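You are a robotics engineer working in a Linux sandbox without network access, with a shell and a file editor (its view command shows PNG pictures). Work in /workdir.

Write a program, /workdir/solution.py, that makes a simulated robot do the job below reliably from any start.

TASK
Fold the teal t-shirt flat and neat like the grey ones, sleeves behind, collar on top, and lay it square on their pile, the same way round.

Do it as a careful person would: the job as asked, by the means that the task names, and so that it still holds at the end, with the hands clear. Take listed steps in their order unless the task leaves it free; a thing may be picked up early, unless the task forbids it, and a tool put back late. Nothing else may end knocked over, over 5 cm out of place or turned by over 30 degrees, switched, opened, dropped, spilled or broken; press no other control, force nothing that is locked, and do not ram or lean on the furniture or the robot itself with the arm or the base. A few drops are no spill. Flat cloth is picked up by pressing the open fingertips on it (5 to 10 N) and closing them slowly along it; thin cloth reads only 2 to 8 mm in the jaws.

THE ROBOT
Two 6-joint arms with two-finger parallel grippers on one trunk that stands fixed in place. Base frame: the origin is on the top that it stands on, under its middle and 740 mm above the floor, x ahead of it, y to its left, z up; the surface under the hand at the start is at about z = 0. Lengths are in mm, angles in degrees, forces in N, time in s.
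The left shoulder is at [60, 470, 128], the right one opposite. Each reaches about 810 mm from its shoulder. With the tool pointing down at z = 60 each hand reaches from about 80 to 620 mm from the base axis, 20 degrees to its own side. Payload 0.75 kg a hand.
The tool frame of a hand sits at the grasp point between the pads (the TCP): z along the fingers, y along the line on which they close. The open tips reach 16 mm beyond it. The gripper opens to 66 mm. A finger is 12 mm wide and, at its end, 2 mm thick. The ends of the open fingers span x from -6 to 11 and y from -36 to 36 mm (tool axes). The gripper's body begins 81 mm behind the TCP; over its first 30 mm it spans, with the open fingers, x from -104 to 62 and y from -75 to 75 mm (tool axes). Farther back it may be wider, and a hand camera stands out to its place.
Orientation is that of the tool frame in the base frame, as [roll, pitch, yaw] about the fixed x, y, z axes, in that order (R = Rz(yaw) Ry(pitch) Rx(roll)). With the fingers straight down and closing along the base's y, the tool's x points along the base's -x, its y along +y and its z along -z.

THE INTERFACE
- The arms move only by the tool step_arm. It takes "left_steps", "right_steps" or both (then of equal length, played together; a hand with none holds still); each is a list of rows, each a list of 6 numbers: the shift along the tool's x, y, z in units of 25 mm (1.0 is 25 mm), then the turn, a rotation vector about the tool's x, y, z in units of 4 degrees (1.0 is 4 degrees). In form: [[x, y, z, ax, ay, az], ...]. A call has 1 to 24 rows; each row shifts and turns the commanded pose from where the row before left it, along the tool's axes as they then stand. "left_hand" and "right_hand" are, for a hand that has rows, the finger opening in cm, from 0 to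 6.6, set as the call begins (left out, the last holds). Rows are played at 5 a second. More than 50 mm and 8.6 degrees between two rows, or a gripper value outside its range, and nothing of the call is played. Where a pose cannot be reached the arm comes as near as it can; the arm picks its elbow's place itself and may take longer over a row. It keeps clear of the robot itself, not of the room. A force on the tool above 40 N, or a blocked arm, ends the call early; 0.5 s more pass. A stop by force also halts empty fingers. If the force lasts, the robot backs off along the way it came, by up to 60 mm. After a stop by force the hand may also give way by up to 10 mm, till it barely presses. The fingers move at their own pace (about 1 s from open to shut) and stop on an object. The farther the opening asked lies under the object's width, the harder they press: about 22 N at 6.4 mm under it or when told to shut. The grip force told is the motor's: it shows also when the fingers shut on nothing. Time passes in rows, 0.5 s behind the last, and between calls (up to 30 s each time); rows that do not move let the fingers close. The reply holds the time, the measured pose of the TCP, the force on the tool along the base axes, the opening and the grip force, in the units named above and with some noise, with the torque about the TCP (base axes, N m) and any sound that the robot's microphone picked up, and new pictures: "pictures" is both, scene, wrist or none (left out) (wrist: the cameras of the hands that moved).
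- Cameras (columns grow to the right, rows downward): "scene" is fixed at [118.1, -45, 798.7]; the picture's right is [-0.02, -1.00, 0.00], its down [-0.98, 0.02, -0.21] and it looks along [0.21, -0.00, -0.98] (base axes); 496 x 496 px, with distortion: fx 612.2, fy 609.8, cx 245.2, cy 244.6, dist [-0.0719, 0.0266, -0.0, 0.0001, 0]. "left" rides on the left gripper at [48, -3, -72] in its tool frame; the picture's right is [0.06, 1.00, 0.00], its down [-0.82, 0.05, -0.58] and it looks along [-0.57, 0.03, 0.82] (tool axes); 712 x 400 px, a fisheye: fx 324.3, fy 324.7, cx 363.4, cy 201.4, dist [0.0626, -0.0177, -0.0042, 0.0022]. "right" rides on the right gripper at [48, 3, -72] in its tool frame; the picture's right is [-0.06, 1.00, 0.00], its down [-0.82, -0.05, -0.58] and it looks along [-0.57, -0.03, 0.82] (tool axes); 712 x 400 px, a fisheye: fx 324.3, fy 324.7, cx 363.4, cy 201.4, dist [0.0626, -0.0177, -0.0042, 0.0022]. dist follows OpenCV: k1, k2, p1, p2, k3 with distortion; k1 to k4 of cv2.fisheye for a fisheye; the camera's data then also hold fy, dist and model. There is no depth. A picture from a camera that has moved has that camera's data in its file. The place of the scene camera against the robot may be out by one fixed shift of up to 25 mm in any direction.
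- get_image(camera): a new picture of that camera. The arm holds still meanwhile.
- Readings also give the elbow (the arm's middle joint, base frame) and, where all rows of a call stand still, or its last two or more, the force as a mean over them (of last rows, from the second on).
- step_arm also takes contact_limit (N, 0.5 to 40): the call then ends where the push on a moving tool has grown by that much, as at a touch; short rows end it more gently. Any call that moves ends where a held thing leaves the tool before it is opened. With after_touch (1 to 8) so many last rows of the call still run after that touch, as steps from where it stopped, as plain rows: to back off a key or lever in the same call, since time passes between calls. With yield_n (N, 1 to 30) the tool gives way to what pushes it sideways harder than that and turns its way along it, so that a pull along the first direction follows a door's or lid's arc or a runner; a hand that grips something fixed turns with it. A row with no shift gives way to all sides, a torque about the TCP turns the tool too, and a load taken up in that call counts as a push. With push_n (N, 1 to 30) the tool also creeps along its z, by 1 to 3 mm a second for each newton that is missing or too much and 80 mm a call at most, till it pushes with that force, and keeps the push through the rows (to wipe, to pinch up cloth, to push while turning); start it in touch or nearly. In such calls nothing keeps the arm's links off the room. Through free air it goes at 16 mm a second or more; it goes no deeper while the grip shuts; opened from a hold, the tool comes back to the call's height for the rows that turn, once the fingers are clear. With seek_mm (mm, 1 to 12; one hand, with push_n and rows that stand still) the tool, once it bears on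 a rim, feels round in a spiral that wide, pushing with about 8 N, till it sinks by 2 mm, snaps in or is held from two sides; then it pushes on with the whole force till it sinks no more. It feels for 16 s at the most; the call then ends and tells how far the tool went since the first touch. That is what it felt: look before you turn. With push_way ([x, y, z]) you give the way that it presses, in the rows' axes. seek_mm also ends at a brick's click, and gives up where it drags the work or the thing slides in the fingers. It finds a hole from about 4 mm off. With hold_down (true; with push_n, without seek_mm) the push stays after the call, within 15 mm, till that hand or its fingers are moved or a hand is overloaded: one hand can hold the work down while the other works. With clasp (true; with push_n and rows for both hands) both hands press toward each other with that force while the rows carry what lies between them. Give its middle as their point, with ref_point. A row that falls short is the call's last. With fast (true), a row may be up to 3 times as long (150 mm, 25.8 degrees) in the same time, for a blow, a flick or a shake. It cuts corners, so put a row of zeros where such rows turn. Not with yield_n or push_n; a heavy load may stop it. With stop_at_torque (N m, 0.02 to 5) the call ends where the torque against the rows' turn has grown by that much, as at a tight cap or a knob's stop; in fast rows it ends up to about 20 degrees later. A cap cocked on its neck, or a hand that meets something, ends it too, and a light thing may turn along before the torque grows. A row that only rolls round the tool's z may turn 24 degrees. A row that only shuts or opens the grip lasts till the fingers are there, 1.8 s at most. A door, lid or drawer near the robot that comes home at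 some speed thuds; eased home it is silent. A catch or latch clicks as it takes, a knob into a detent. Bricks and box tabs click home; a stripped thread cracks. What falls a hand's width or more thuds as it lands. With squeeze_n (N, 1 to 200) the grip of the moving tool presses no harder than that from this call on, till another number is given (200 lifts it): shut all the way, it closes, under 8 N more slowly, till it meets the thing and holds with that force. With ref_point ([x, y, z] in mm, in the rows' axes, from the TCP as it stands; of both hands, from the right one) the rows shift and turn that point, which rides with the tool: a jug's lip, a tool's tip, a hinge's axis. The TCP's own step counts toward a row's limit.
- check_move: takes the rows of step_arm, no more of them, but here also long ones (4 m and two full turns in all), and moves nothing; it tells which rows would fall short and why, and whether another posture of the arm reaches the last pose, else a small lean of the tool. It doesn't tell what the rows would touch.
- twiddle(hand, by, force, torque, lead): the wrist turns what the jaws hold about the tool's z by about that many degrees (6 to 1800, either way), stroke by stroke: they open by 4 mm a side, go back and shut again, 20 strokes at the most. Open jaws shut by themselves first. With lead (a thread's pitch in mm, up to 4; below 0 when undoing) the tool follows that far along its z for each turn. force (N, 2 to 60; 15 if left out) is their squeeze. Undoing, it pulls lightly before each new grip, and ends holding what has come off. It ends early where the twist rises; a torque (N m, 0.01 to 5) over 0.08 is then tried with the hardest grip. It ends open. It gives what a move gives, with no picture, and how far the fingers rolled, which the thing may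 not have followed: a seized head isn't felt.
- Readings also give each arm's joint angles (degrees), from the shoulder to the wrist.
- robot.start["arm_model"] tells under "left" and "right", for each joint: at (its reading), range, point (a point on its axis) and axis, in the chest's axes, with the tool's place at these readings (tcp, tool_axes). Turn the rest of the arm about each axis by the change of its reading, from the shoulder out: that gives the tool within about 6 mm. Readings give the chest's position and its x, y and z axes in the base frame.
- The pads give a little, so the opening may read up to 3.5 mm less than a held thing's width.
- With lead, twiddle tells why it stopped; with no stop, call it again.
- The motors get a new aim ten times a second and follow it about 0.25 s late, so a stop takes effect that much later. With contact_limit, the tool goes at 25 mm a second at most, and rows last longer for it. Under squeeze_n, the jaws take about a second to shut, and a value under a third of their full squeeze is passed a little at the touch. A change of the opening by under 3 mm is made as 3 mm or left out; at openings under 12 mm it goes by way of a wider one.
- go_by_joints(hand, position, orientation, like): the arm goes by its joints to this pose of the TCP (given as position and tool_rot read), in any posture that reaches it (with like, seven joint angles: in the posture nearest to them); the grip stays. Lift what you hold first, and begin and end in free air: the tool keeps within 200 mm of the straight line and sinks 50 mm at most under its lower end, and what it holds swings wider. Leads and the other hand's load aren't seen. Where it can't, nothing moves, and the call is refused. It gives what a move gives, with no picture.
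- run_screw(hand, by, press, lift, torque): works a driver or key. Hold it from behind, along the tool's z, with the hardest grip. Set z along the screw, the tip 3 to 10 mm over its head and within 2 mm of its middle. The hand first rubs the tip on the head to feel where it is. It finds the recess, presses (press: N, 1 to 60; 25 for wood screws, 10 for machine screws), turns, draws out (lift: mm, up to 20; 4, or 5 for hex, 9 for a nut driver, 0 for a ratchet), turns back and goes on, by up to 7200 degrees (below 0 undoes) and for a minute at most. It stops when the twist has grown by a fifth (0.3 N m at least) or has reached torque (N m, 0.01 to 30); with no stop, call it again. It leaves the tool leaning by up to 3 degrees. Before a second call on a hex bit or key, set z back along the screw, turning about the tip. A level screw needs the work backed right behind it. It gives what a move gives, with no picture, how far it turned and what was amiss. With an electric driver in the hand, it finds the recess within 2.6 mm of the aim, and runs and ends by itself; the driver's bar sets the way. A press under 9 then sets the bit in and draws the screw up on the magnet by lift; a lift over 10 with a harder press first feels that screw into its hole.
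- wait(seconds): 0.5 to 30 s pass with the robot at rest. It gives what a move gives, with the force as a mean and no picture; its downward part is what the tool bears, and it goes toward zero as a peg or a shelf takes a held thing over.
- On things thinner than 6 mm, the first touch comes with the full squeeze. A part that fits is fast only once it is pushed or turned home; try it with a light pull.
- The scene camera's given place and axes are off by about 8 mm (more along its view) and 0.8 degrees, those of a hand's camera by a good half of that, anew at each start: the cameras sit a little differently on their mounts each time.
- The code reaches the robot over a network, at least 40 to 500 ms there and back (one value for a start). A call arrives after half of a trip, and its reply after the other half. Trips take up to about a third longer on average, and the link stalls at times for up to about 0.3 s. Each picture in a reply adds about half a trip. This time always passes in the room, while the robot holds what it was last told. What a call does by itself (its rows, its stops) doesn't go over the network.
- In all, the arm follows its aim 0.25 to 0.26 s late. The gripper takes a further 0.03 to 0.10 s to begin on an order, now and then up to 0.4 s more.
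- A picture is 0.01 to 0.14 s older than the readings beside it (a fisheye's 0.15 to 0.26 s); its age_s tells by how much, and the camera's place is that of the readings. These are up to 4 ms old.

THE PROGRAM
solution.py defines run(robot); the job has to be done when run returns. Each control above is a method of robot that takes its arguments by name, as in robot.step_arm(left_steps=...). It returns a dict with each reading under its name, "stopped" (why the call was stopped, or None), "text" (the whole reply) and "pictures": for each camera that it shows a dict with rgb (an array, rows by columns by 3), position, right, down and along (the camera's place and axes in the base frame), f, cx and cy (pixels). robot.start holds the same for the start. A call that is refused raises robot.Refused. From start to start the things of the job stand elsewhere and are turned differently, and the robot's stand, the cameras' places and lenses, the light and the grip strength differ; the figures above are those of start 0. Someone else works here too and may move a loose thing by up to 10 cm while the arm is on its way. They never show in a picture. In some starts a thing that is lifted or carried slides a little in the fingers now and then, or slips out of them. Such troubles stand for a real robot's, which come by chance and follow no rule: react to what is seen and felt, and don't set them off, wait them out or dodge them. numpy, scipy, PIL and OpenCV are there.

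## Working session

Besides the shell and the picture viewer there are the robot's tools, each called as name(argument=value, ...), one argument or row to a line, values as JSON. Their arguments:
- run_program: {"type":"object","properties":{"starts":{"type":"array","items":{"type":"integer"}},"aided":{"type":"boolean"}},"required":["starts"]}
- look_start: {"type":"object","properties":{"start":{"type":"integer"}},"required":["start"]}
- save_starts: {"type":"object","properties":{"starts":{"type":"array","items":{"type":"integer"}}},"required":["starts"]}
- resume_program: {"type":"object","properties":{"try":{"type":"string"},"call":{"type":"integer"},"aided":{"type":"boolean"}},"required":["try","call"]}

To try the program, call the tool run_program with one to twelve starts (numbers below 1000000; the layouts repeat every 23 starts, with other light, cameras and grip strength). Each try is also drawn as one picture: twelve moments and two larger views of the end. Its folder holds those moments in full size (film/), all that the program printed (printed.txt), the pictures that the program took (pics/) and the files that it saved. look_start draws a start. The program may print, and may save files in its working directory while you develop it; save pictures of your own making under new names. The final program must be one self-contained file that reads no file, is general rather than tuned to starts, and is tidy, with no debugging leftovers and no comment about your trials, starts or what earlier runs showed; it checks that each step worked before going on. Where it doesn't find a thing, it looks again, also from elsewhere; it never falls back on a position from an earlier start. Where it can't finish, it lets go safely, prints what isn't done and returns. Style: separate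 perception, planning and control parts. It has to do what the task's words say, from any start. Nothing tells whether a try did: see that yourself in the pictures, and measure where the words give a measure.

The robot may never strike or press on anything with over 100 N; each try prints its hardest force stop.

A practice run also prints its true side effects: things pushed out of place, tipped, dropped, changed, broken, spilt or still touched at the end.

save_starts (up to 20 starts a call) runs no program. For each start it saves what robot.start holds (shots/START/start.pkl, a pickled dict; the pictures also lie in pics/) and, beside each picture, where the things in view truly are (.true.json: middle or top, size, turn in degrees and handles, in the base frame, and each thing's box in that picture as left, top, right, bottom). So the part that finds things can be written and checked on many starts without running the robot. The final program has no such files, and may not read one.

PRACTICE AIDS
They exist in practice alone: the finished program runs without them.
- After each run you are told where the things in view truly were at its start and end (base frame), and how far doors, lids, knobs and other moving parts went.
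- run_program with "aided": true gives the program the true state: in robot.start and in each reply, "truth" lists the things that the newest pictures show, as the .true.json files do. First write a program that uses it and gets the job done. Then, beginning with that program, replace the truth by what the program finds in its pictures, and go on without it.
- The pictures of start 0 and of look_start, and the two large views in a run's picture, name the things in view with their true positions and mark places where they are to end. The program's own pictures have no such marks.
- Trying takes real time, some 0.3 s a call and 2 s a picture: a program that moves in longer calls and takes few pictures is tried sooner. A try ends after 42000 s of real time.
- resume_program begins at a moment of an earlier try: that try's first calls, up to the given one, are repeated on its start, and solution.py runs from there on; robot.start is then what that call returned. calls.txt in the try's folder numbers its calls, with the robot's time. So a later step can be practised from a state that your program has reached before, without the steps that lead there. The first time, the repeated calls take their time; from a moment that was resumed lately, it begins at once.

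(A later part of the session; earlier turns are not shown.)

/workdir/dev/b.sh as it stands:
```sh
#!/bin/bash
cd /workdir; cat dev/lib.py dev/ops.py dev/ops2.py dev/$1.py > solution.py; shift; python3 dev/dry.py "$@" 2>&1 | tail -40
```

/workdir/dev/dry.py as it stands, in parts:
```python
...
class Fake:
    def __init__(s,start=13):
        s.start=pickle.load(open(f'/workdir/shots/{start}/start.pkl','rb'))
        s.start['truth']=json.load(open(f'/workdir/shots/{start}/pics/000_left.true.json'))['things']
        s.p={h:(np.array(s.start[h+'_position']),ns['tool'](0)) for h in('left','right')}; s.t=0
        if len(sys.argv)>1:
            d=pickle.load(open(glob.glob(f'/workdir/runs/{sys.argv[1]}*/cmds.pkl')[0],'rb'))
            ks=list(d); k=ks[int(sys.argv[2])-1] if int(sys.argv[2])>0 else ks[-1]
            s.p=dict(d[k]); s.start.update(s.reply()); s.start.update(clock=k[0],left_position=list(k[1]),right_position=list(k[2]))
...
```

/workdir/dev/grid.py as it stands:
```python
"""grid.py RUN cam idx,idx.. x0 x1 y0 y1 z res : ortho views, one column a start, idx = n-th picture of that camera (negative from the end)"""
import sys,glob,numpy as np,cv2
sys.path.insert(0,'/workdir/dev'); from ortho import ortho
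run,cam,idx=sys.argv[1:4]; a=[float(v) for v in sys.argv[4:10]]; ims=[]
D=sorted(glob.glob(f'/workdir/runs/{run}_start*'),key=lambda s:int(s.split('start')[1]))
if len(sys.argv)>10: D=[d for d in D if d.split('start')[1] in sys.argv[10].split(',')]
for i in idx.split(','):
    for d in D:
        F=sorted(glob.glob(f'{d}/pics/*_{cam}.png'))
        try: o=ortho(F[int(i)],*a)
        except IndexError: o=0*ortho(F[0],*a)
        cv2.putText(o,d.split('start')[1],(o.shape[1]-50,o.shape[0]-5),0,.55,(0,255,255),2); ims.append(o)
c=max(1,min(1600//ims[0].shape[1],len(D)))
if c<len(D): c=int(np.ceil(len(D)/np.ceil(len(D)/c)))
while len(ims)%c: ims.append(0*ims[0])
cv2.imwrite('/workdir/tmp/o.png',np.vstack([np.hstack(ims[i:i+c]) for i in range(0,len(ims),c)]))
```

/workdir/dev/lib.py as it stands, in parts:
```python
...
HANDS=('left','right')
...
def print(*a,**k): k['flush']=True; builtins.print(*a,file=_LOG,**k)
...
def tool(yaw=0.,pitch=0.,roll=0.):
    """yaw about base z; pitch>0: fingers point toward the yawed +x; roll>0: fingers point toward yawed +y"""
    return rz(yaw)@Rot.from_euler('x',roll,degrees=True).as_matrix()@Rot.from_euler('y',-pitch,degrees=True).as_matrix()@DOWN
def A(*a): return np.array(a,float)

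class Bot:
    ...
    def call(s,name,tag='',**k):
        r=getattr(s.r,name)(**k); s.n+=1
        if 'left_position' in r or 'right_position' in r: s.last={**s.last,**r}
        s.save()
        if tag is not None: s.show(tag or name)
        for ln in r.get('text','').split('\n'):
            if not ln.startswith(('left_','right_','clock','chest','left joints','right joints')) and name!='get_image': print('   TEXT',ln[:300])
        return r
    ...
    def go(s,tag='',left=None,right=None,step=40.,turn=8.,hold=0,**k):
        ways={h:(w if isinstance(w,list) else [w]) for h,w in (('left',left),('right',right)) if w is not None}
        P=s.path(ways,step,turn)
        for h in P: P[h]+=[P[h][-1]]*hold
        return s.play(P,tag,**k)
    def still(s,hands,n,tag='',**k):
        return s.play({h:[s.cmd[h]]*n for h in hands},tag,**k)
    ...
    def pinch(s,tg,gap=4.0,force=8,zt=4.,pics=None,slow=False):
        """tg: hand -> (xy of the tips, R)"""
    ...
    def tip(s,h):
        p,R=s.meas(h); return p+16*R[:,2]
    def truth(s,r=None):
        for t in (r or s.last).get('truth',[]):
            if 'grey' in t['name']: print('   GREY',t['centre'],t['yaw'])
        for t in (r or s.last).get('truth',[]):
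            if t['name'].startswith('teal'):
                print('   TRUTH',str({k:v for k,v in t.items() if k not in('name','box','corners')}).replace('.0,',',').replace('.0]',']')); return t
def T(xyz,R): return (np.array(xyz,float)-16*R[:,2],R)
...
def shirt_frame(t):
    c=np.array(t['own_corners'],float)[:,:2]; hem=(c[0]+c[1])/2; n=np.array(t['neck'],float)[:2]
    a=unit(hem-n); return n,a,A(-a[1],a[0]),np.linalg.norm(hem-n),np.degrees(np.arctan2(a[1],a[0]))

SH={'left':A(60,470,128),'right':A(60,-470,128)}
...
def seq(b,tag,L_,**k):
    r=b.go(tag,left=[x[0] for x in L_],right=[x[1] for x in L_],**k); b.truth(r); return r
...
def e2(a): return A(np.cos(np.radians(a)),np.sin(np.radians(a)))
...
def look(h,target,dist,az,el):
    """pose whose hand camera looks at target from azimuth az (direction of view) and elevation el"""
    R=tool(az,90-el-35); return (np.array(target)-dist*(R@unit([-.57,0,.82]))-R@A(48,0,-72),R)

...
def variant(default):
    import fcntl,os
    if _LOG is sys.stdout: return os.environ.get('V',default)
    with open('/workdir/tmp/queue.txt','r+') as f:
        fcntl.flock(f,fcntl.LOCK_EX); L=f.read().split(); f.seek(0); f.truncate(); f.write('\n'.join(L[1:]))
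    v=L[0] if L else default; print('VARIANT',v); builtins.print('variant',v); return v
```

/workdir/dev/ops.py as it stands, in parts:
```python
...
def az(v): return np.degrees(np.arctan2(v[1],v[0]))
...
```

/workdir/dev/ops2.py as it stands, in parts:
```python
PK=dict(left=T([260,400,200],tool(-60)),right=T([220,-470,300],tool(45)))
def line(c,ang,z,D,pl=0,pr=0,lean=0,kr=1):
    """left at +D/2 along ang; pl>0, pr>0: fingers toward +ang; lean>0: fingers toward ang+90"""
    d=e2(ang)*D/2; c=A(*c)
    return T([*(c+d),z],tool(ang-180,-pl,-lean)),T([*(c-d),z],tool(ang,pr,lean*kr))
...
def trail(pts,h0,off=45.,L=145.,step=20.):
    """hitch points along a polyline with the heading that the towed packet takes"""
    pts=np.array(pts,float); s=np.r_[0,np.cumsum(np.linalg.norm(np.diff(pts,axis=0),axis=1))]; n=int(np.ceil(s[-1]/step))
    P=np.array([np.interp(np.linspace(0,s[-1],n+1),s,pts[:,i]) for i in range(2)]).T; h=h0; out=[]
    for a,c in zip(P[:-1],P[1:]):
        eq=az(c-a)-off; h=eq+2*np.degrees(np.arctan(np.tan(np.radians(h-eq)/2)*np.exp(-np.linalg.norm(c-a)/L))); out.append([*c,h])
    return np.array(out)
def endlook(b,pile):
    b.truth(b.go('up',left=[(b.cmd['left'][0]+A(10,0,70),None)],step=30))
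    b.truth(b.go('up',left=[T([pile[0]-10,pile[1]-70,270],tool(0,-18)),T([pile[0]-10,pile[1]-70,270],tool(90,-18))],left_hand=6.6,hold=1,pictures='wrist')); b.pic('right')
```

```bash
cd /workdir; cat > dev/e25.py <<'EOF'
BODY=np.array([[62,75,-81],[62,-75,-81],[-40,75,-81],[-40,-75,-81],[-104,25,-81],[-104,-25,-81],[-130,25,-120],[-130,-25,-120],[0,75,-111],[0,-75,-111]])
def polegap(h,p,R):
    B=p+BODY@R.T; d=(np.hypot(B[:,0],B[:,1])-np.where(B[:,2]<70,55,25)).min()
    w=(p-200*R[:,2])[:2]; S=SH[h][:2]; t=np.linspace(0,1,30)[:,None]
    return min(d,np.linalg.norm(np.vstack([S+(w-S)*t,w+((p-90*R[:,2])[:2]-w)*t]),axis=1).min()-65)
def posture(h,xy,a0):
    o=[]
    for tw in range(-35,36,5):
        for p in range(-40,41,2):
            P,R=T([*xy,4],tool(a0+tw,p))
            o.append((tw*tw*1.5+p*p+300*max(0,np.linalg.norm(P-200*R[:,2]-SH[h])-587)+40*max(0,45-polegap(h,P,R)),tw,p))
    return min(o)[1:]
def ln(c,ang,z,D,pl=0,pr=0,lean=0,kr=1,tl=0,tr=0):
    d=e2(ang)*D/2; c=A(*c)
    return T([*(c+d),z],tool(ang-180+tl,-pl,-lean)),T([*(c-d),z],tool(ang+tr,pr,lean*kr))
def c1(b,t,vl,X=160,Y=-100):
    n,a,l,L,yaw=shirt_frame(t)
    ps=n+a*32+l*106; ph=n+a*(L-22)+l*vl
    D=np.linalg.norm(ph-ps); ang=az(ph-ps); c=(ps+ph)/2
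    tl,pl=posture('left',ph,ang-180); pl=-pl; tr,pr=posture('right',ps,ang); print('posture',tl,pl,tr,pr)
    P=lambda c,an,z,lean=0,p=pl,q=0,k=.6:ln(c,an,z,D,p,q,lean,.4,tl*k,tr*k)
    L_,R_=P(c,ang,130,q=pr,k=1)
    b.go('pre',left=[T([400,230,200],tool(-90)),L_],right=[T([250,-100,200],tool(0)),R_])
    b.pinch({'left':(ph,L_[1]),'right':(ps,R_[1])})
    D-=3
    seq(b,'lift',[P(c-l*15,ang,55,q=pr,k=1)],step=30)
    seq(b,'lift',[P((max(345,c[0]+15),c[1]-60),ang+20,220,q=pr*.5),P((360,Y),60,390,-15,0),P((450,Y),90,405,-35,-10),P((X+375,Y),90,405,-40,-10)],step=45,hold=1)
    seq(b,'lay',[P((X+325,Y),90,335,-40,-10),P((X+185,Y),90,180,-30),P((X+75,Y),90,72,-22,0),P((X+15,Y),90,20,-18,0),P((X,Y),90,12,-18,0)],step=28)
    b.still(HANDS,1,'open',left_hand=2.6,right_hand=2.6)
    return seq(b,'up',[P((X-10,Y),90,60,-10,0),(PK['left'],PK['right'])],step=48,pictures='scene')
def c2(b,n,yaw,vr,L=483):
    a=e2(yaw); l=e2(yaw+90)
    ps=n+a*32-l*106; ph=n+a*(L-22)-l*vr; D=np.linalg.norm(ph-ps); c=(ps+ph)/2; ang=az(ph-ps)
    P=lambda d,z,lean=0:line(c+l*d,ang,z,D,0,0,lean)
    L_,R_=P(0,0)
    b.pinch({'left':(ph,L_[1]),'right':(ps,R_[1])}); D-=3
    seq(b,'lift',[P(25,45)],step=30)
    seq(b,'lay',[P(100,115,15),P(170,190,25),P(160,160,30),P(90,90,35),P(20,22,35),P(0,12,35)],step=24)
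    b.still(HANDS,1,'open',left_hand=2.6,right_hand=2.6)
    return seq(b,'up',[P(-25,55,35),(PK['left'],PK['right'])],step=48,pictures='scene')
def crossv(n,yaw,u,z,v,lean=0,kr=1,side=0):
    c=n+e2(yaw)*u-e2(yaw+90)*side; m=e2(yaw+90); k=max(0,168-v[0]-v[1])
    return T([*(c+m*v[0]),z],tool(yaw-90,12+.3*k,lean)),T([*(c-m*v[1]),z],tool(yaw-90,-.25*k,lean*kr))
xy=lambda p:(p[0]+16*p[1][:,2])[:2]
def tuck(b,n,yaw,v,u=372,d=105,h=128):
    P=lambda u,z,lean=0:crossv(n,yaw,u,z,v,lean)
    L_,R_=P(u,80)
    b.go('pre',left=L_,right=R_,step=48)
    b.pinch({'left':(xy(L_),L_[1]),'right':(xy(R_),R_[1])},zt=9)
    seq(b,'lift',[P(u-20,45)],step=30)
    seq(b,'lay',[P(u-d,h,-20),P(u-d+15,h-28,-25),P(u-15,25,-20),P(u+3,14,-15)],step=22)
    b.still(HANDS,1,'open',left_hand=2.6,right_hand=2.6)
    return seq(b,'up',[P(u+20,70,-10),(PK['left'],PK['right'])],step=48,pictures='scene')
def half(b,n,yaw,v,side,u=245,ut=372):
    e=2*(ut-u)+14
    P=lambda a,z,lean=0:crossv(n,yaw,u+a,z,v,lean,0,side*np.clip(a/(e-60),0,1))
    L_,R_=P(0,80)
    b.go('pre',left=L_,right=R_,step=48)
    b.pinch({'left':(xy(L_),L_[1]),'right':(xy(R_),R_[1])},zt=9)
    seq(b,'lift',[P(10,45)],step=30)
    seq(b,'lay',[P(50,110),P(e-110,135,-15),P(e-55,115,-15),P(e-10,50,-15),P(e,22,-15)],step=26)
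    b.still(['right'],1,'open',right_hand=2.6)
    p,R=b.cmd['right']
    r=b.go('up',right=[(p+A(0,-10,60),R),T([330,-150,250],tool(20))],step=48,pictures='scene'); b.truth(r)
def carry(b,yaw,pile,z=70,hd=-1):
    g0=b.tip('left')[:2]; g1=A(*pile[:2])+A(112,86); nrm=e2(az(g1-g0)+90)
    P=min((trail([g0,(g0+g1)/2+w*nrm,g1],yaw,off=41) for w in range(-80,81,4)),key=lambda P:abs(P[-1,2]-hd)); n=len(P); print(P[::4].round())
    Z=np.interp(np.arange(n),[0,4,n-4,n-1],[35,z,z,62])
    way=[T([p[0],p[1],zz],tool(p[2]-90,0,-20)) for p,zz in zip(P,Z)]
    b.go('look',right=look('right',[380,330,30],480,80,38),right_hand=6.6)
    for i in range(0,n,15):
        b.truth(b.go('tow',left=way[i:i+15],step=30)); b.truth(b.call('get_image',None,camera='right'))
    b.still(['left'],1,'open',left_hand=2.6); endlook(b,pile)
def run(robot):
    b=Bot(robot); vl,vr,side=[float(v) for v in variant('96,76,25').split(',')]
    t0=b.truth(robot.start)
    r=b.go('look',left=[T([380,250,260],tool(0)),T([420,338,270],tool(90,-18))],hold=1,pictures='wrist')
    pile=([t['centre'] for t in r.get('truth',[]) if 'grey' in t['name'] and t['centre'][2]>20]+[[430,408,31]])[0]
    t=b.truth(c1(b,t0,vl)) or {'neck':[265,-343,0],'own_corners':[[447,140,0]]}
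    n=A(*t['neck'][:2]); h=A(*t['own_corners'][0][:2]); yaw=az(h-n)+np.degrees(np.arctan2(182,483))
    t=b.truth(c2(b,n,yaw,vr)) or t
    n=A(*t['neck'][:2]); yaw=az(np.mean(t['own_corners'][:2],0)[:2]-n)-np.degrees(np.arctan2(vl-vr,483)) if len(t['own_corners'])>1 else 90
    V=lambda u:[106+(w-106)*(u-32)/429-17 for w in (vl,vr)]
    t=b.truth(tuck(b,n,yaw,V(372))) or t
    half(b,n,yaw,V(245),side)
    carry(b,yaw,pile)
EOF
sed -i "s/def __init__(s,start=13):/def __init__(s,start=int(os.environ.get('S',13))):/" dev/dry.py
for s in 6 22 12; do echo S $s; S=$s dev/b.sh e25 > /dev/null; S=$s python3 dev/dry.py 2>&1 | grep -E "DRY|Err|WARN|UNRE|posture" | awk -v s=$s 'NR<=14||s==12' | cut -c1-150; done
```

```text
S 6
DRY n=17  l j5 18 j6 101 j7 35..103 el 78 tilt 18 clear 324 pole 266
posture 0 0 -15 -24
DRY n=24  l j5 18 j6 101 j7 -62..96 el 78 tilt 0 clear 289 pole 351 r j5 2 j6 95 j7 41..64 el 82 tilt 3 clear 284 pole 148
DRY n=9  l j5 0 j6 93 j7 -121..-69 el 72 tilt 8 clear 214 pole 323 r j5 23 j6 91 j7 65..71 el 80 tilt 24 clear 176 pole 45
DRY n=2  l j5 0 j6 85 j7 -121..-121 el 52 tilt 0 clear 151 pole 331 r j5 24 j6 80 j7 66..68 el 88 tilt 24 clear 100 pole 17
DRY n=3  l j5 0 j6 83 j7 -121..-121 el 54 tilt 0 clear 113 pole 331 r j5 25 j6 73 j7 63..65 el 90 tilt 24 clear 62 pole 17
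DRY n=1  l j5 0 j6 78 j7 -121..-121 el 54 tilt 0 clear 106 pole 331 r j5 25 j6 69 j7 63..63 el 91 tilt 24 clear 55 pole 17
DRY n=5  l j5 0 j6 78 j7 -121..-121 el 54 tilt 0 clear 106 pole 331 r j5 25 j6 69 j7 63..63 el 91 tilt 24 clear 55 pole 17
DRY n=6  l j5 0 j6 78 j7 -121..-121 el 54 tilt 0 clear 106 pole 331 r j5 25 j6 69 j7 63..63 el 91 tilt 24 clear 55 pole 17
DRY n=2  l j5 0 j6 91 j7 -120..-120 el 48 tilt 0 clear 135 pole 327 r j5 24 j6 76 j7 63..64 el 90 tilt 24 clear 84 pole 23
DRY n=20  l j5 25 j6 87 j7 -117..-43 el 53 tilt 62 clear 189 pole 279 r j5 20 j6 119 j7 -59..60 el 90 tilt 43 clear 151 pole 47
DRY n=22  l j5 28 j6 76 j7 -47..8 el 115 tilt 18 clear 93 pole 69 r j5 10 j6 102 j7 -59..-11 el 151 tilt 7 clear 110 pole 204
DRY n=1  l j5 23 j6 53 j7 8..8 el 115 tilt 18 clear 93 pole 69 r j5 9 j6 48 j7 -11..-11 el 151 tilt 7 clear 110 pole 204
DRY n=10  l j5 17 j6 91 j7 -41..2 el 123 tilt 0 clear 124 pole 69 r j5 6 j6 112 j7 -45..-14 el 148 tilt 0 clear 136 pole 203
S 22
DRY n=15  l j5 18 j6 101 j7 35..103 el 80 tilt 18 clear 330 pole 317
posture 0 0 -35 -30
DRY n=24  l j5 18 j6 101 j7 -63..96 el 78 tilt 0 clear 291 pole 351 r j5 3 j6 97 j7 56..67 el 78 tilt 3 clear 277 pole 156
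DRY n=10  l j5 0 j6 91 j7 -142..-71 el 75 tilt 0 clear 227 pole 350 r j5 34 j6 92 j7 71..92 el 71 tilt 38 clear 142 pole 46
DRY n=2  l j5 0 j6 84 j7 -142..-142 el 66 tilt 0 clear 151 pole 373 r j5 32 j6 77 j7 95..98 el 48 tilt 31 clear 82 pole 58
DRY n=3  l j5 0 j6 76 j7 -142..-142 el 69 tilt 0 clear 113 pole 373 r j5 30 j6 77 j7 98..99 el 41 tilt 30 clear 48 pole 68
DRY n=1  l j5 0 j6 71 j7 -142..-142 el 70 tilt 0 clear 106 pole 373 r j5 30 j6 76 j7 98..98 el 40 tilt 30 clear 41 pole 71
DRY n=5  l j5 0 j6 71 j7 -142..-142 el 70 tilt 0 clear 106 pole 373 r j5 30 j6 76 j7 98..98 el 40 tilt 30 clear 41 pole 71
DRY n=6  l j5 0 j6 71 j7 -142..-142 el 70 tilt 0 clear 106 pole 373 r j5 30 j6 76 j7 98..98 el 40 tilt 30 clear 41 pole 71
DRY n=2  l j5 0 j6 81 j7 -141..-140 el 66 tilt 0 clear 135 pole 369 r j5 30 j6 80 j7 99..99 el 43 tilt 30 clear 69 pole 63
DRY n=21  l j5 25 j6 93 j7 -137..-43 el 56 tilt 62 clear 197 pole 279 r j5 27 j6 119 j7 -45..93 el 65 tilt 44 clear 135 pole 57
DRY n=22  l j5 28 j6 76 j7 -47..8 el 115 tilt 18 clear 93 pole 69 r j5 14 j6 104 j7 -47..1 el 150 tilt 7 clear 109 pole 224
DRY n=1  l j5 23 j6 53 j7 8..8 el 115 tilt 18 clear 93 pole 69 r j5 9 j6 50 j7 1..1 el 150 tilt 7 clear 109 pole 224
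DRY n=10  l j5 17 j6 91 j7 -41..2 el 123 tilt 0 clear 124 pole 69 r j5 7 j6 112 j7 -46..-2 el 148 tilt 0 clear 136 pole 224
S 12
DRY n=19  l j5 18 j6 101 j7 35..103 el 78 tilt 18 clear 294 pole 266
posture -15 38 0 -2
DRY n=24  l j5 18 j6 101 j7 -59..96 el 78 tilt 3 clear 287 pole 344 r j5 0 j6 94 j7 39..64 el 90 tilt 0 clear 292 pole 155
DRY n=13  l j5 36 j6 90 j7 -120..-64 el 71 tilt 49 clear 114 pole 276 r j5 2 j6 89 j7 65..74 el 84 tilt 2 clear 223 pole 45
DRY n=2  l j5 33 j6 55 j7 -128..-124 el 48 tilt 39 clear 62 pole 277 r j5 2 j6 73 j7 74..74 el 93 tilt 2 clear 147 pole 45
DRY n=3  l j5 30 j6 55 j7 -127..-127 el 42 tilt 38 clear 28 pole 279 r j5 2 j6 65 j7 73..73 el 96 tilt 2 clear 109 pole 45
DRY n=1  l j5 30 j6 53 j7 -126..-126 el 42 tilt 38 clear 21 pole 279 r j5 2 j6 60 j7 73..73 el 97 tilt 2 clear 102 pole 45
DRY n=5  l j5 30 j6 53 j7 -126..-126 el 42 tilt 38 clear 21 pole 279 r j5 2 j6 60 j7 73..73 el 97 tilt 2 clear 102 pole 45
DRY n=6  l j5 30 j6 53 j7 -126..-126 el 42 tilt 38 clear 22 pole 279 r j5 2 j6 60 j7 73..73 el 97 tilt 2 clear 102 pole 45
DRY n=2  l j5 33 j6 55 j7 -126..-123 el 45 tilt 43 clear 46 pole 269 r j5 2 j6 68 j7 73..73 el 96 tilt 2 clear 132 pole 45
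DRY n=24  l j5 59 j6 72 j7 -112..-54 el 56 tilt 60 clear 85 pole 247 r j5 9 j6 119 j7 -69..67 el 99 tilt 43 clear 194 pole 47
DRY n=22  l j5 42 j6 108 j7 -57..1 el 118 tilt 18 clear 91 pole 42 r j5 9 j6 100 j7 -69..-19 el 152 tilt 7 clear 111 pole 194
DRY n=1  l j5 23 j6 50 j7 1..1 el 118 tilt 18 clear 91 pole 42 r j5 9 j6 48 j7 -19..-19 el 152 tilt 7 clear 111 pole 194
DRY n=10  l j5 17 j6 91 j7 -40..-6 el 125 tilt 0 clear 121 pole 46 r j5 6 j6 113 j7 -45..-22 el 149 tilt 0 clear 137 pole 192
DRY n=9  l j5 0 j6 87 j7 -37..-31 el 118 tilt 0 clear 160 pole 247 r j5 0 j6 107 j7 -67..-45 el 117 tilt 0 clear 163 pole 359
DRY n=3  l j5 0 j6 67 j7 -34..-34 el 93 tilt 0 clear 122 pole 247 r j5 0 j6 60 j7 -67..-67 el 116 tilt 0 clear 125 pole 359
DRY n=2  l j5 0 j6 62 j7 -35..-34 el 92 tilt 0 clear 106 pole 250 r j5 0 j6 53 j7 -67..-67 el 118 tilt 0 clear 106 pole 358
DRY n=5  l j5 0 j6 61 j7 -35..-35 el 92 tilt 0 clear 106 pole 254 r j5 0 j6 51 j7 -67..-67 el 118 tilt 0 clear 106 pole 358
DRY n=6  l j5 0 j6 61 j7 -35..-35 el 92 tilt 0 clear 106 pole 254 r j5 0 j6 52 j7 -67..-67 el 118 tilt 0 clear 106 pole 358
DRY n=2  l j5 0 j6 67 j7 -33..-32 el 93 tilt 0 clear 130 pole 229 r j5 0 j6 59 j7 -66..-65 el 119 tilt 0 clear 130 pole 336
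DRY n=23  l j5 27 j6 97 j7 -49..-25 el 92 tilt 35 clear 60 pole 140 r j5 14 j6 104 j7 -75..-57 el 118 tilt 35 clear 60 pole 263
DRY n=1  l j5 24 j6 96 j7 -49..-49 el 67 tilt 35 clear 60 pole 278 r j5 10 j6 93 j7 -75..-75 el 89 tilt 35 clear 60 pole 395
DRY n=10  l j5 24 j6 106 j7 -47..-39 el 117 tilt 0 clear 82 pole 290 r j5 10 j6 113 j7 -75..-45 el 106 tilt 0 clear 82 pole 396
DRY n=12  l j5 19 j6 88 j7 -27..89 el 120 tilt 19 clear 164 pole 54 r j5 5 j6 109 j7 -27..59 el 105 tilt 6 clear 179 pole 210
DRY n=1  l j5 20 j6 67 j7 90..90 el 90 tilt 19 clear 143 pole 54 r j5 5 j6 90 j7 60..60 el 41 tilt 5 clear 159 pole 224
DRY n=3  l j5 21 j6 66 j7 91..93 el 93 tilt 19 clear 105 pole 54 r j5 5 j6 91 j7 60..60 el 40 tilt 5 clear 120 pole 223
DRY n=2  l j5 22 j6 60 j7 93..94 el 94 tilt 19 clear 86 pole 54 r j5 5 j6 89 j7 59..60 el 41 tilt 5 clear 101 pole 223
DRY n=5  l j5 22 j6 59 j7 94..94 el 94 tilt 19 clear 86 pole 54 r j5 5 j6 88 j7 59..59 el 41 tilt 5 clear 101 pole 223
DRY n=6  l j5 22 j6 59 j7 94..94 el 94 tilt 19 clear 86 pole 54 r j5 5 j6 88 j7 59..60 el 41 tilt 5 clear 101 pole 223
DRY n=2  l j5 21 j6 68 j7 91..93 el 90 tilt 19 clear 108 pole 47 r j5 5 j6 90 j7 59..59 el 45 tilt 5 clear 123 pole 227
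DRY n=14  l j5 27 j6 67 j7 91..105 el 109 tilt 24 clear 76 pole 45 r j5 8 j6 107 j7 58..64 el 50 tilt 4 clear 117 pole 205
DRY n=1  l j5 26 j6 40 j7 103..103 el 109 tilt 24 clear 76 pole 68 r j5 2 j6 92 j7 63..63 el 35 tilt 4 clear 117 pole 206
DRY n=17  l j5 23 j6 91 j7 -40..98 el 123 tilt 0 clear 108 pole 66 r j5 2 j6 113 j7 -45..63 el 105 tilt 0 clear 148 pole 203
DRY n=11  l j5 15 j6 87 j7 -23..85 el 118 tilt 16 clear 162 pole 44 r j5 2 j6 108 j7 -30..52 el 107 tilt 2 clear 184 pole 244
DRY n=1  l j5 15 j6 87 j7 85..85 el 41 tilt 15 clear 146 pole 45 r j5 2 j6 75 j7 52..52 el 81 tilt 2 clear 163 pole 258
DRY n=3  l j5 15 j6 86 j7 85..85 el 43 tilt 15 clear 110 pole 45 r j5 2 j6 73 j7 51..51 el 84 tilt 2 clear 125 pole 258
DRY n=2  l j5 15 j6 82 j7 86..86 el 45 tilt 15 clear 92 pole 47 r j5 2 j6 67 j7 51..51 el 86 tilt 2 clear 106 pole 257
DRY n=5  l j5 15 j6 81 j7 86..86 el 45 tilt 15 clear 92 pole 48 r j5 2 j6 66 j7 51..51 el 86 tilt 2 clear 106 pole 257
DRY n=6  l j5 15 j6 81 j7 86..86 el 45 tilt 15 clear 92 pole 48 r j5 2 j6 66 j7 51..51 el 86 tilt 2 clear 106 pole 257
DRY n=2  l j5 15 j6 85 j7 85..85 el 46 tilt 15 clear 113 pole 48 r j5 2 j6 74 j7 52..52 el 83 tilt 2 clear 128 pole 258
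DRY n=17  l j5 18 j6 87 j7 82..86 el 136 tilt 21 clear 89 pole 50 r j5 4 j6 94 j7 53..62 el 73 tilt 35 clear 61 pole 197
DRY n=1  r j5 4 j6 51 j7 62..62 el 36 tilt 35 clear 61 pole 197
DRY n=10  r j5 5 j6 104 j7 30..61 el 63 tilt 0 clear 87 pole 198
DRY n=13  r j5 7 j6 103 j7 -21..24 el 59 tilt 29 clear 319 pole 208
DRY n=17  l j5 24 j6 84 j7 -67..65 el 136 tilt 20 clear 98 pole 157
DRY n=9  l j5 7 j6 106 j7 -93..-71 el 97 tilt 20 clear 139 pole 409
DRY n=1  l j5 1 j6 106 j7 -93..-93 el 49 tilt 20 clear 139 pole 409
DRY n=3  l j5 1 j6 108 j7 -93..-93 el 52 tilt 8 clear 165 pole 409
DRY n=24  l j5 18 j6 118 j7 -84..103 el 76 tilt 18 clear 238 pole 402
DRY n=1  l j5 18 j6 98 j7 103..103 el 76 tilt 18 clear 342 pole 408
```

```bash
cd /workdir; dev/b.sh e25 | tail -2; echo "96,76,0 96,76,25 88,84,30 100,64,10 96,76,0 96,76,25 88,84,30 100,64,10 96,76,0 96,76,25 88,84,30 100,64,10" > tmp/queue.txt
```

```text
DRY n=24  l j5 18 j6 118 j7 -84..103 el 76 tilt 18 clear 238 pole 402
DRY n=1  l j5 18 j6 98 j7 103..103 el 76 tilt 18 clear 342 pole 408
```

run_program(
  starts=[0,3,5,6,9,12,15,16,19,20,21,22],
  aided=true,
)

```text
start 0: the program ran to its end; ended at 125 s after 52 calls; force stops 0; side effects: none; picture: runs/038_start0/film.png
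truly, at the start (base frame, mm): teal t-shirt middle [317.0, -9.0, 2.0], its own corners (two of the hem, then the upper outer ends) [[592.0, -167.0, 2.0], [559.0, 196.0, 3.0], [166.0, 253.0, 3.0], [216.0, -294.0, 3.0]], the middle of its top edge [94.0, -29.0, 2.0], 100% lying open; folded grey t-shirt middle [430.0, 408.0, 31.0], turned 91.0 degrees; folded grey t-shirt middle [422.0, 403.0, 10.0], turned 89.0 degrees
truly, at the end (base frame, mm): teal t-shirt middle [453.0, 382.0, 55.0], its own corners (two of the hem, then the upper outer ends) [[401.0, 326.0, 68.0], [343.0, 378.0, 52.0], [412.0, 337.0, 64.0], [415.0, 410.0, 54.0]], the middle of its top edge [334.0, 380.0, 53.0], 27% lying open; folded grey t-shirt middle [430.0, 408.0, 31.0], turned 91.0 degrees; folded grey t-shirt middle [422.0, 403.0, 10.0], turned 89.0 degrees
variant 88,84,30

start 3: the program ran to its end; ended at 144 s after 52 calls; force stops 0; side effects: none; picture: runs/038_start3/film.png
truly, at the start (base frame, mm): teal t-shirt middle [334.0, -75.0, 2.0], its own corners (two of the hem, then the upper outer ends) [[620.0, -213.0, 2.0], [561.0, 147.0, 3.0], [165.0, 176.0, 3.0], [253.0, -366.0, 3.0]], the middle of its top edge [113.0, -111.0, 2.0], 100% lying open; folded grey t-shirt middle [430.0, 408.0, 31.0], turned 91.0 degrees; folded grey t-shirt middle [422.0, 403.0, 10.0], turned 89.0 degrees
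truly, at the end (base frame, mm): teal t-shirt middle [445.0, 407.0, 61.0], its own corners (two of the hem, then the upper outer ends) [[418.0, 393.0, 71.0], [398.0, 451.0, 67.0], [403.0, 370.0, 74.0], [399.0, 447.0, 72.0]], the middle of its top edge [336.0, 411.0, 35.0], 24% lying open; folded grey t-shirt middle [461.0, 430.0, 31.0], turned 89.0 degrees; folded grey t-shirt middle [434.0, 415.0, 10.0], turned 87.0 degrees
variant 96,76,0

start 5: the program ran to its end; ended at 136 s after 52 calls; force stops 0; side effects: none; picture: runs/038_start5/film.png
truly, at the start (base frame, mm): teal t-shirt middle [343.0, -106.0, 2.0], its own corners (two of the hem, then the upper outer ends) [[628.0, -247.0, 2.0], [572.0, 113.0, 3.0], [176.0, 145.0, 3.0], [260.0, -397.0, 3.0]], the middle of its top edge [122.0, -141.0, 2.0], 100% lying open; folded grey t-shirt middle [430.0, 358.0, 31.0], turned 91.0 degrees; folded grey t-shirt middle [422.0, 353.0, 10.0], turned 89.0 degrees
truly, at the end (base frame, mm): teal t-shirt middle [439.0, 349.0, 54.0], its own corners (two of the hem, then the upper outer ends) [[368.0, 288.0, 50.0], [354.0, 360.0, 55.0], [387.0, 308.0, 54.0], [402.0, 385.0, 57.0]], the middle of its top edge [320.0, 354.0, 44.0], 28% lying open; folded grey t-shirt middle [431.0, 358.0, 31.0], turned 91.0 degrees; folded grey t-shirt middle [422.0, 353.0, 10.0], turned 89.0 degrees
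variant 88,84,30

start 6: the program ran to its end; ended at 129 s after 52 calls; force stops 0; side effects: none; picture: runs/038_start6/film.png
truly, at the start (base frame, mm): teal t-shirt middle [291.0, -62.0, 2.0], its own corners (two of the hem, then the upper outer ends) [[597.0, -145.0, 2.0], [473.0, 198.0, 3.0], [78.0, 153.0, 3.0], [265.0, -363.0, 3.0]], the middle of its top edge [80.0, -138.0, 2.0], 100% lying open; folded grey t-shirt middle [430.0, 408.0, 31.0], turned 91.0 degrees; folded grey t-shirt middle [422.0, 403.0, 10.0], turned 89.0 degrees
truly, at the end (base frame, mm): teal t-shirt middle [443.0, 409.0, 56.0], its own corners (two of the hem, then the upper outer ends) [[382.0, 351.0, 61.0], [325.0, 447.0, 37.0], [401.0, 378.0, 60.0], [404.0, 446.0, 62.0]], the middle of its top edge [335.0, 406.0, 42.0], 27% lying open; folded grey t-shirt middle [462.0, 434.0, 31.0], turned 90.0 degrees; folded grey t-shirt middle [432.0, 415.0, 10.0], turned 87.0 degrees
variant 88,84,30

start 9: the program ran to its end; ended at 124 s after 52 calls; force stops 0; side effects: none; picture: runs/038_start9/film.png
truly, at the start (base frame, mm): teal t-shirt middle [307.0, -28.0, 2.0], its own corners (two of the hem, then the upper outer ends) [[571.0, -204.0, 2.0], [562.0, 161.0, 3.0], [173.0, 243.0, 3.0], [187.0, -306.0, 3.0]], the middle of its top edge [83.0, -34.0, 2.0], 100% lying open; folded grey t-shirt middle [430.0, 458.0, 31.0], turned 91.0 degrees; folded grey t-shirt middle [422.0, 453.0, 10.0], turned 89.0 degrees
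truly, at the end (base frame, mm): teal t-shirt middle [437.0, 463.0, 56.0], its own corners (two of the hem, then the upper outer ends) [[395.0, 426.0, 52.0], [362.0, 500.0, 62.0], [372.0, 457.0, 63.0], [388.0, 516.0, 72.0]], the middle of its top edge [332.0, 466.0, 37.0], 27% lying open; folded grey t-shirt middle [454.0, 475.0, 31.0], turned 89.0 degrees; folded grey t-shirt middle [430.0, 460.0, 10.0], turned 88.0 degrees
variant 96,76,25

start 12: the program ran to its end; ended at 126 s after 52 calls; force stops 0; side effects: none; picture: runs/038_start12/film.png
truly, at the start (base frame, mm): teal t-shirt middle [334.0, -126.0, 2.0], its own corners (two of the hem, then the upper outer ends) [[613.0, -277.0, 2.0], [571.0, 85.0, 3.0], [177.0, 132.0, 3.0], [240.0, -413.0, 3.0]], the middle of its top edge [111.0, -152.0, 2.0], 100% lying open; folded grey t-shirt middle [430.0, 358.0, 31.0], turned 91.0 degrees; folded grey t-shirt middle [422.0, 353.0, 10.0], turned 89.0 degrees
truly, at the end (base frame, mm): teal t-shirt middle [432.0, 354.0, 55.0], its own corners (two of the hem, then the upper outer ends) [[359.0, 323.0, 55.0], [380.0, 427.0, 44.0], [372.0, 357.0, 51.0], [379.0, 404.0, 69.0]], the middle of its top edge [313.0, 374.0, 37.0], 30% lying open; folded grey t-shirt middle [438.0, 363.0, 31.0], turned 90.0 degrees; folded grey t-shirt middle [423.0, 355.0, 10.0], turned 88.0 degrees
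variant 96,76,25

start 15: the program ran to its end; ended at 143 s after 52 calls; force stops 0; side effects: none; picture: runs/038_start15/film.png
truly, at the start (base frame, mm): teal t-shirt middle [295.0, -73.0, 2.0], its own corners (two of the hem, then the upper outer ends) [[590.0, -190.0, 2.0], [506.0, 164.0, 3.0], [108.0, 164.0, 3.0], [235.0, -369.0, 3.0]], the middle of its top edge [77.0, -125.0, 2.0], 100% lying open; folded grey t-shirt middle [430.0, 408.0, 31.0], turned 91.0 degrees; folded grey t-shirt middle [422.0, 403.0, 10.0], turned 89.0 degrees
truly, at the end (base frame, mm): teal t-shirt middle [440.0, 383.0, 54.0], its own corners (two of the hem, then the upper outer ends) [[401.0, 320.0, 65.0], [353.0, 422.0, 64.0], [393.0, 343.0, 56.0], [387.0, 436.0, 60.0]], the middle of its top edge [324.0, 380.0, 48.0], 27% lying open; folded grey t-shirt middle [430.0, 408.0, 31.0], turned 91.0 degrees; folded grey t-shirt middle [422.0, 403.0, 10.0], turned 89.0 degrees
variant 96,76,0

start 16: the program ran to its end; ended at 132 s after 52 calls; force stops 0; side effects: none; picture: runs/038_start16/film.png
truly, at the start (base frame, mm): teal t-shirt middle [336.0, -10.0, 2.0], its own corners (two of the hem, then the upper outer ends) [[602.0, -184.0, 2.0], [589.0, 180.0, 3.0], [200.0, 260.0, 3.0], [218.0, -289.0, 3.0]], the middle of its top edge [112.0, -18.0, 2.0], 100% lying open; folded grey t-shirt middle [430.0, 458.0, 31.0], turned 91.0 degrees; folded grey t-shirt middle [422.0, 453.0, 10.0], turned 89.0 degrees
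truly, at the end (base frame, mm): teal t-shirt middle [429.0, 458.0, 55.0], its own corners (two of the hem, then the upper outer ends) [[334.0, 456.0, 49.0], [333.0, 484.0, 49.0], [380.0, 427.0, 52.0], [366.0, 512.0, 57.0]], the middle of its top edge [318.0, 454.0, 34.0], 27% lying open; folded grey t-shirt middle [456.0, 475.0, 31.0], turned 88.0 degrees; folded grey t-shirt middle [423.0, 455.0, 10.0], turned 88.0 degrees
variant 100,64,10

start 19: the program ran to its end; ended at 130 s after 52 calls; force stops 0; side effects: none; picture: runs/038_start19/film.png
truly, at the start (base frame, mm): teal t-shirt middle [287.0, 52.0, 2.0], its own corners (two of the hem, then the upper outer ends) [[572.0, -88.0, 2.0], [515.0, 273.0, 3.0], [119.0, 302.0, 3.0], [205.0, -239.0, 3.0]], the middle of its top edge [66.0, 16.0, 2.0], 100% lying open; folded grey t-shirt middle [430.0, 508.0, 31.0], turned 91.0 degrees; folded grey t-shirt middle [422.0, 503.0, 10.0], turned 89.0 degrees
truly, at the end (base frame, mm): teal t-shirt middle [451.0, 497.0, 57.0], its own corners (two of the hem, then the upper outer ends) [[384.0, 516.0, 57.0], [354.0, 546.0, 54.0], [417.0, 438.0, 55.0], [384.0, 510.0, 65.0]], the middle of its top edge [321.0, 471.0, 32.0], 27% lying open; folded grey t-shirt middle [446.0, 522.0, 31.0], turned 93.0 degrees; folded grey t-shirt middle [426.0, 507.0, 10.0], turned 89.0 degrees
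variant 100,64,10

start 20: the program ran to its end; ended at 145 s after 52 calls; force stops 0; side effects: none; picture: runs/038_start20/film.png
truly, at the start (base frame, mm): teal t-shirt middle [310.0, -43.0, 2.0], its own corners (two of the hem, then the upper outer ends) [[591.0, -191.0, 2.0], [544.0, 171.0, 3.0], [149.0, 213.0, 3.0], [220.0, -332.0, 3.0]], the middle of its top edge [88.0, -72.0, 2.0], 100% lying open; folded grey t-shirt middle [380.0, 408.0, 31.0], turned 91.0 degrees; folded grey t-shirt middle [372.0, 403.0, 10.0], turned 89.0 degrees
truly, at the end (base frame, mm): teal t-shirt middle [380.0, 435.0, 59.0], its own corners (two of the hem, then the upper outer ends) [[344.0, 442.0, 60.0], [359.0, 458.0, 59.0], [322.0, 401.0, 69.0], [342.0, 470.0, 66.0]], the middle of its top edge [271.0, 454.0, 25.0], 25% lying open; folded grey t-shirt middle [404.0, 421.0, 31.0], turned 86.0 degrees; folded grey t-shirt middle [380.0, 411.0, 10.0], turned 86.0 degrees
variant 96,76,0

start 21: the program ran to its end; ended at 125 s after 52 calls; force stops 0; side effects: none; picture: runs/038_start21/film.png
truly, at the start (base frame, mm): teal t-shirt middle [294.0, -77.0, 2.0], its own corners (two of the hem, then the upper outer ends) [[601.0, -155.0, 2.0], [471.0, 186.0, 3.0], [77.0, 134.0, 3.0], [273.0, -379.0, 3.0]], the middle of its top edge [84.0, -157.0, 2.0], 100% lying open; folded grey t-shirt middle [430.0, 408.0, 31.0], turned 91.0 degrees; folded grey t-shirt middle [422.0, 403.0, 10.0], turned 89.0 degrees
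truly, at the end (base frame, mm): teal t-shirt middle [438.0, 406.0, 55.0], its own corners (two of the hem, then the upper outer ends) [[397.0, 399.0, 60.0], [331.0, 438.0, 52.0], [394.0, 371.0, 67.0], [391.0, 456.0, 55.0]], the middle of its top edge [326.0, 416.0, 51.0], 27% lying open; folded grey t-shirt middle [443.0, 420.0, 31.0], turned 91.0 degrees; folded grey t-shirt middle [426.0, 407.0, 10.0], turned 89.0 degrees
variant 100,64,10

start 22: the program ran to its end; ended at 156 s after 52 calls; force stops 0; side effects: none; picture: runs/038_start22/film.png
truly, at the start (base frame, mm): teal t-shirt middle [294.0, 77.0, 2.0], its own corners (two of the hem, then the upper outer ends) [[582.0, -57.0, 2.0], [518.0, 302.0, 3.0], [121.0, 325.0, 3.0], [217.0, -215.0, 3.0]], the middle of its top edge [74.0, 38.0, 2.0], 100% lying open; folded grey t-shirt middle [430.0, 508.0, 31.0], turned 91.0 degrees; folded grey t-shirt middle [422.0, 503.0, 10.0], turned 89.0 degrees
truly, at the end (base frame, mm): teal t-shirt middle [435.0, 508.0, 56.0], its own corners (two of the hem, then the upper outer ends) [[376.0, 458.0, 63.0], [395.0, 540.0, 52.0], [391.0, 482.0, 49.0], [394.0, 567.0, 62.0]], the middle of its top edge [320.0, 520.0, 46.0], 28% lying open; folded grey t-shirt middle [447.0, 521.0, 31.0], turned 90.0 degrees; folded grey t-shirt middle [427.0, 508.0, 10.0], turned 88.0 degrees
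variant 96,76,25
```

```bash
cd /workdir; python3 dev/grid.py 038 left -1 250 610 230 660 62 1.5; cp tmp/o.png tmp/a.png; python3 dev/grid.py 038 scene 2,3,4 100 420 -400 230 6 2.4; cp tmp/o.png tmp/b.png; ls runs/038_start0/pics/*.png | xargs -n1 basename | tr '\n' ' '
```

```text
000_left.png 000_right.png 000_scene.png 001_left.png 018_scene.png 029_scene.png 042_scene.png 056_scene.png 060_right.png 062_right.png 067_left.png 068_right.png 
```

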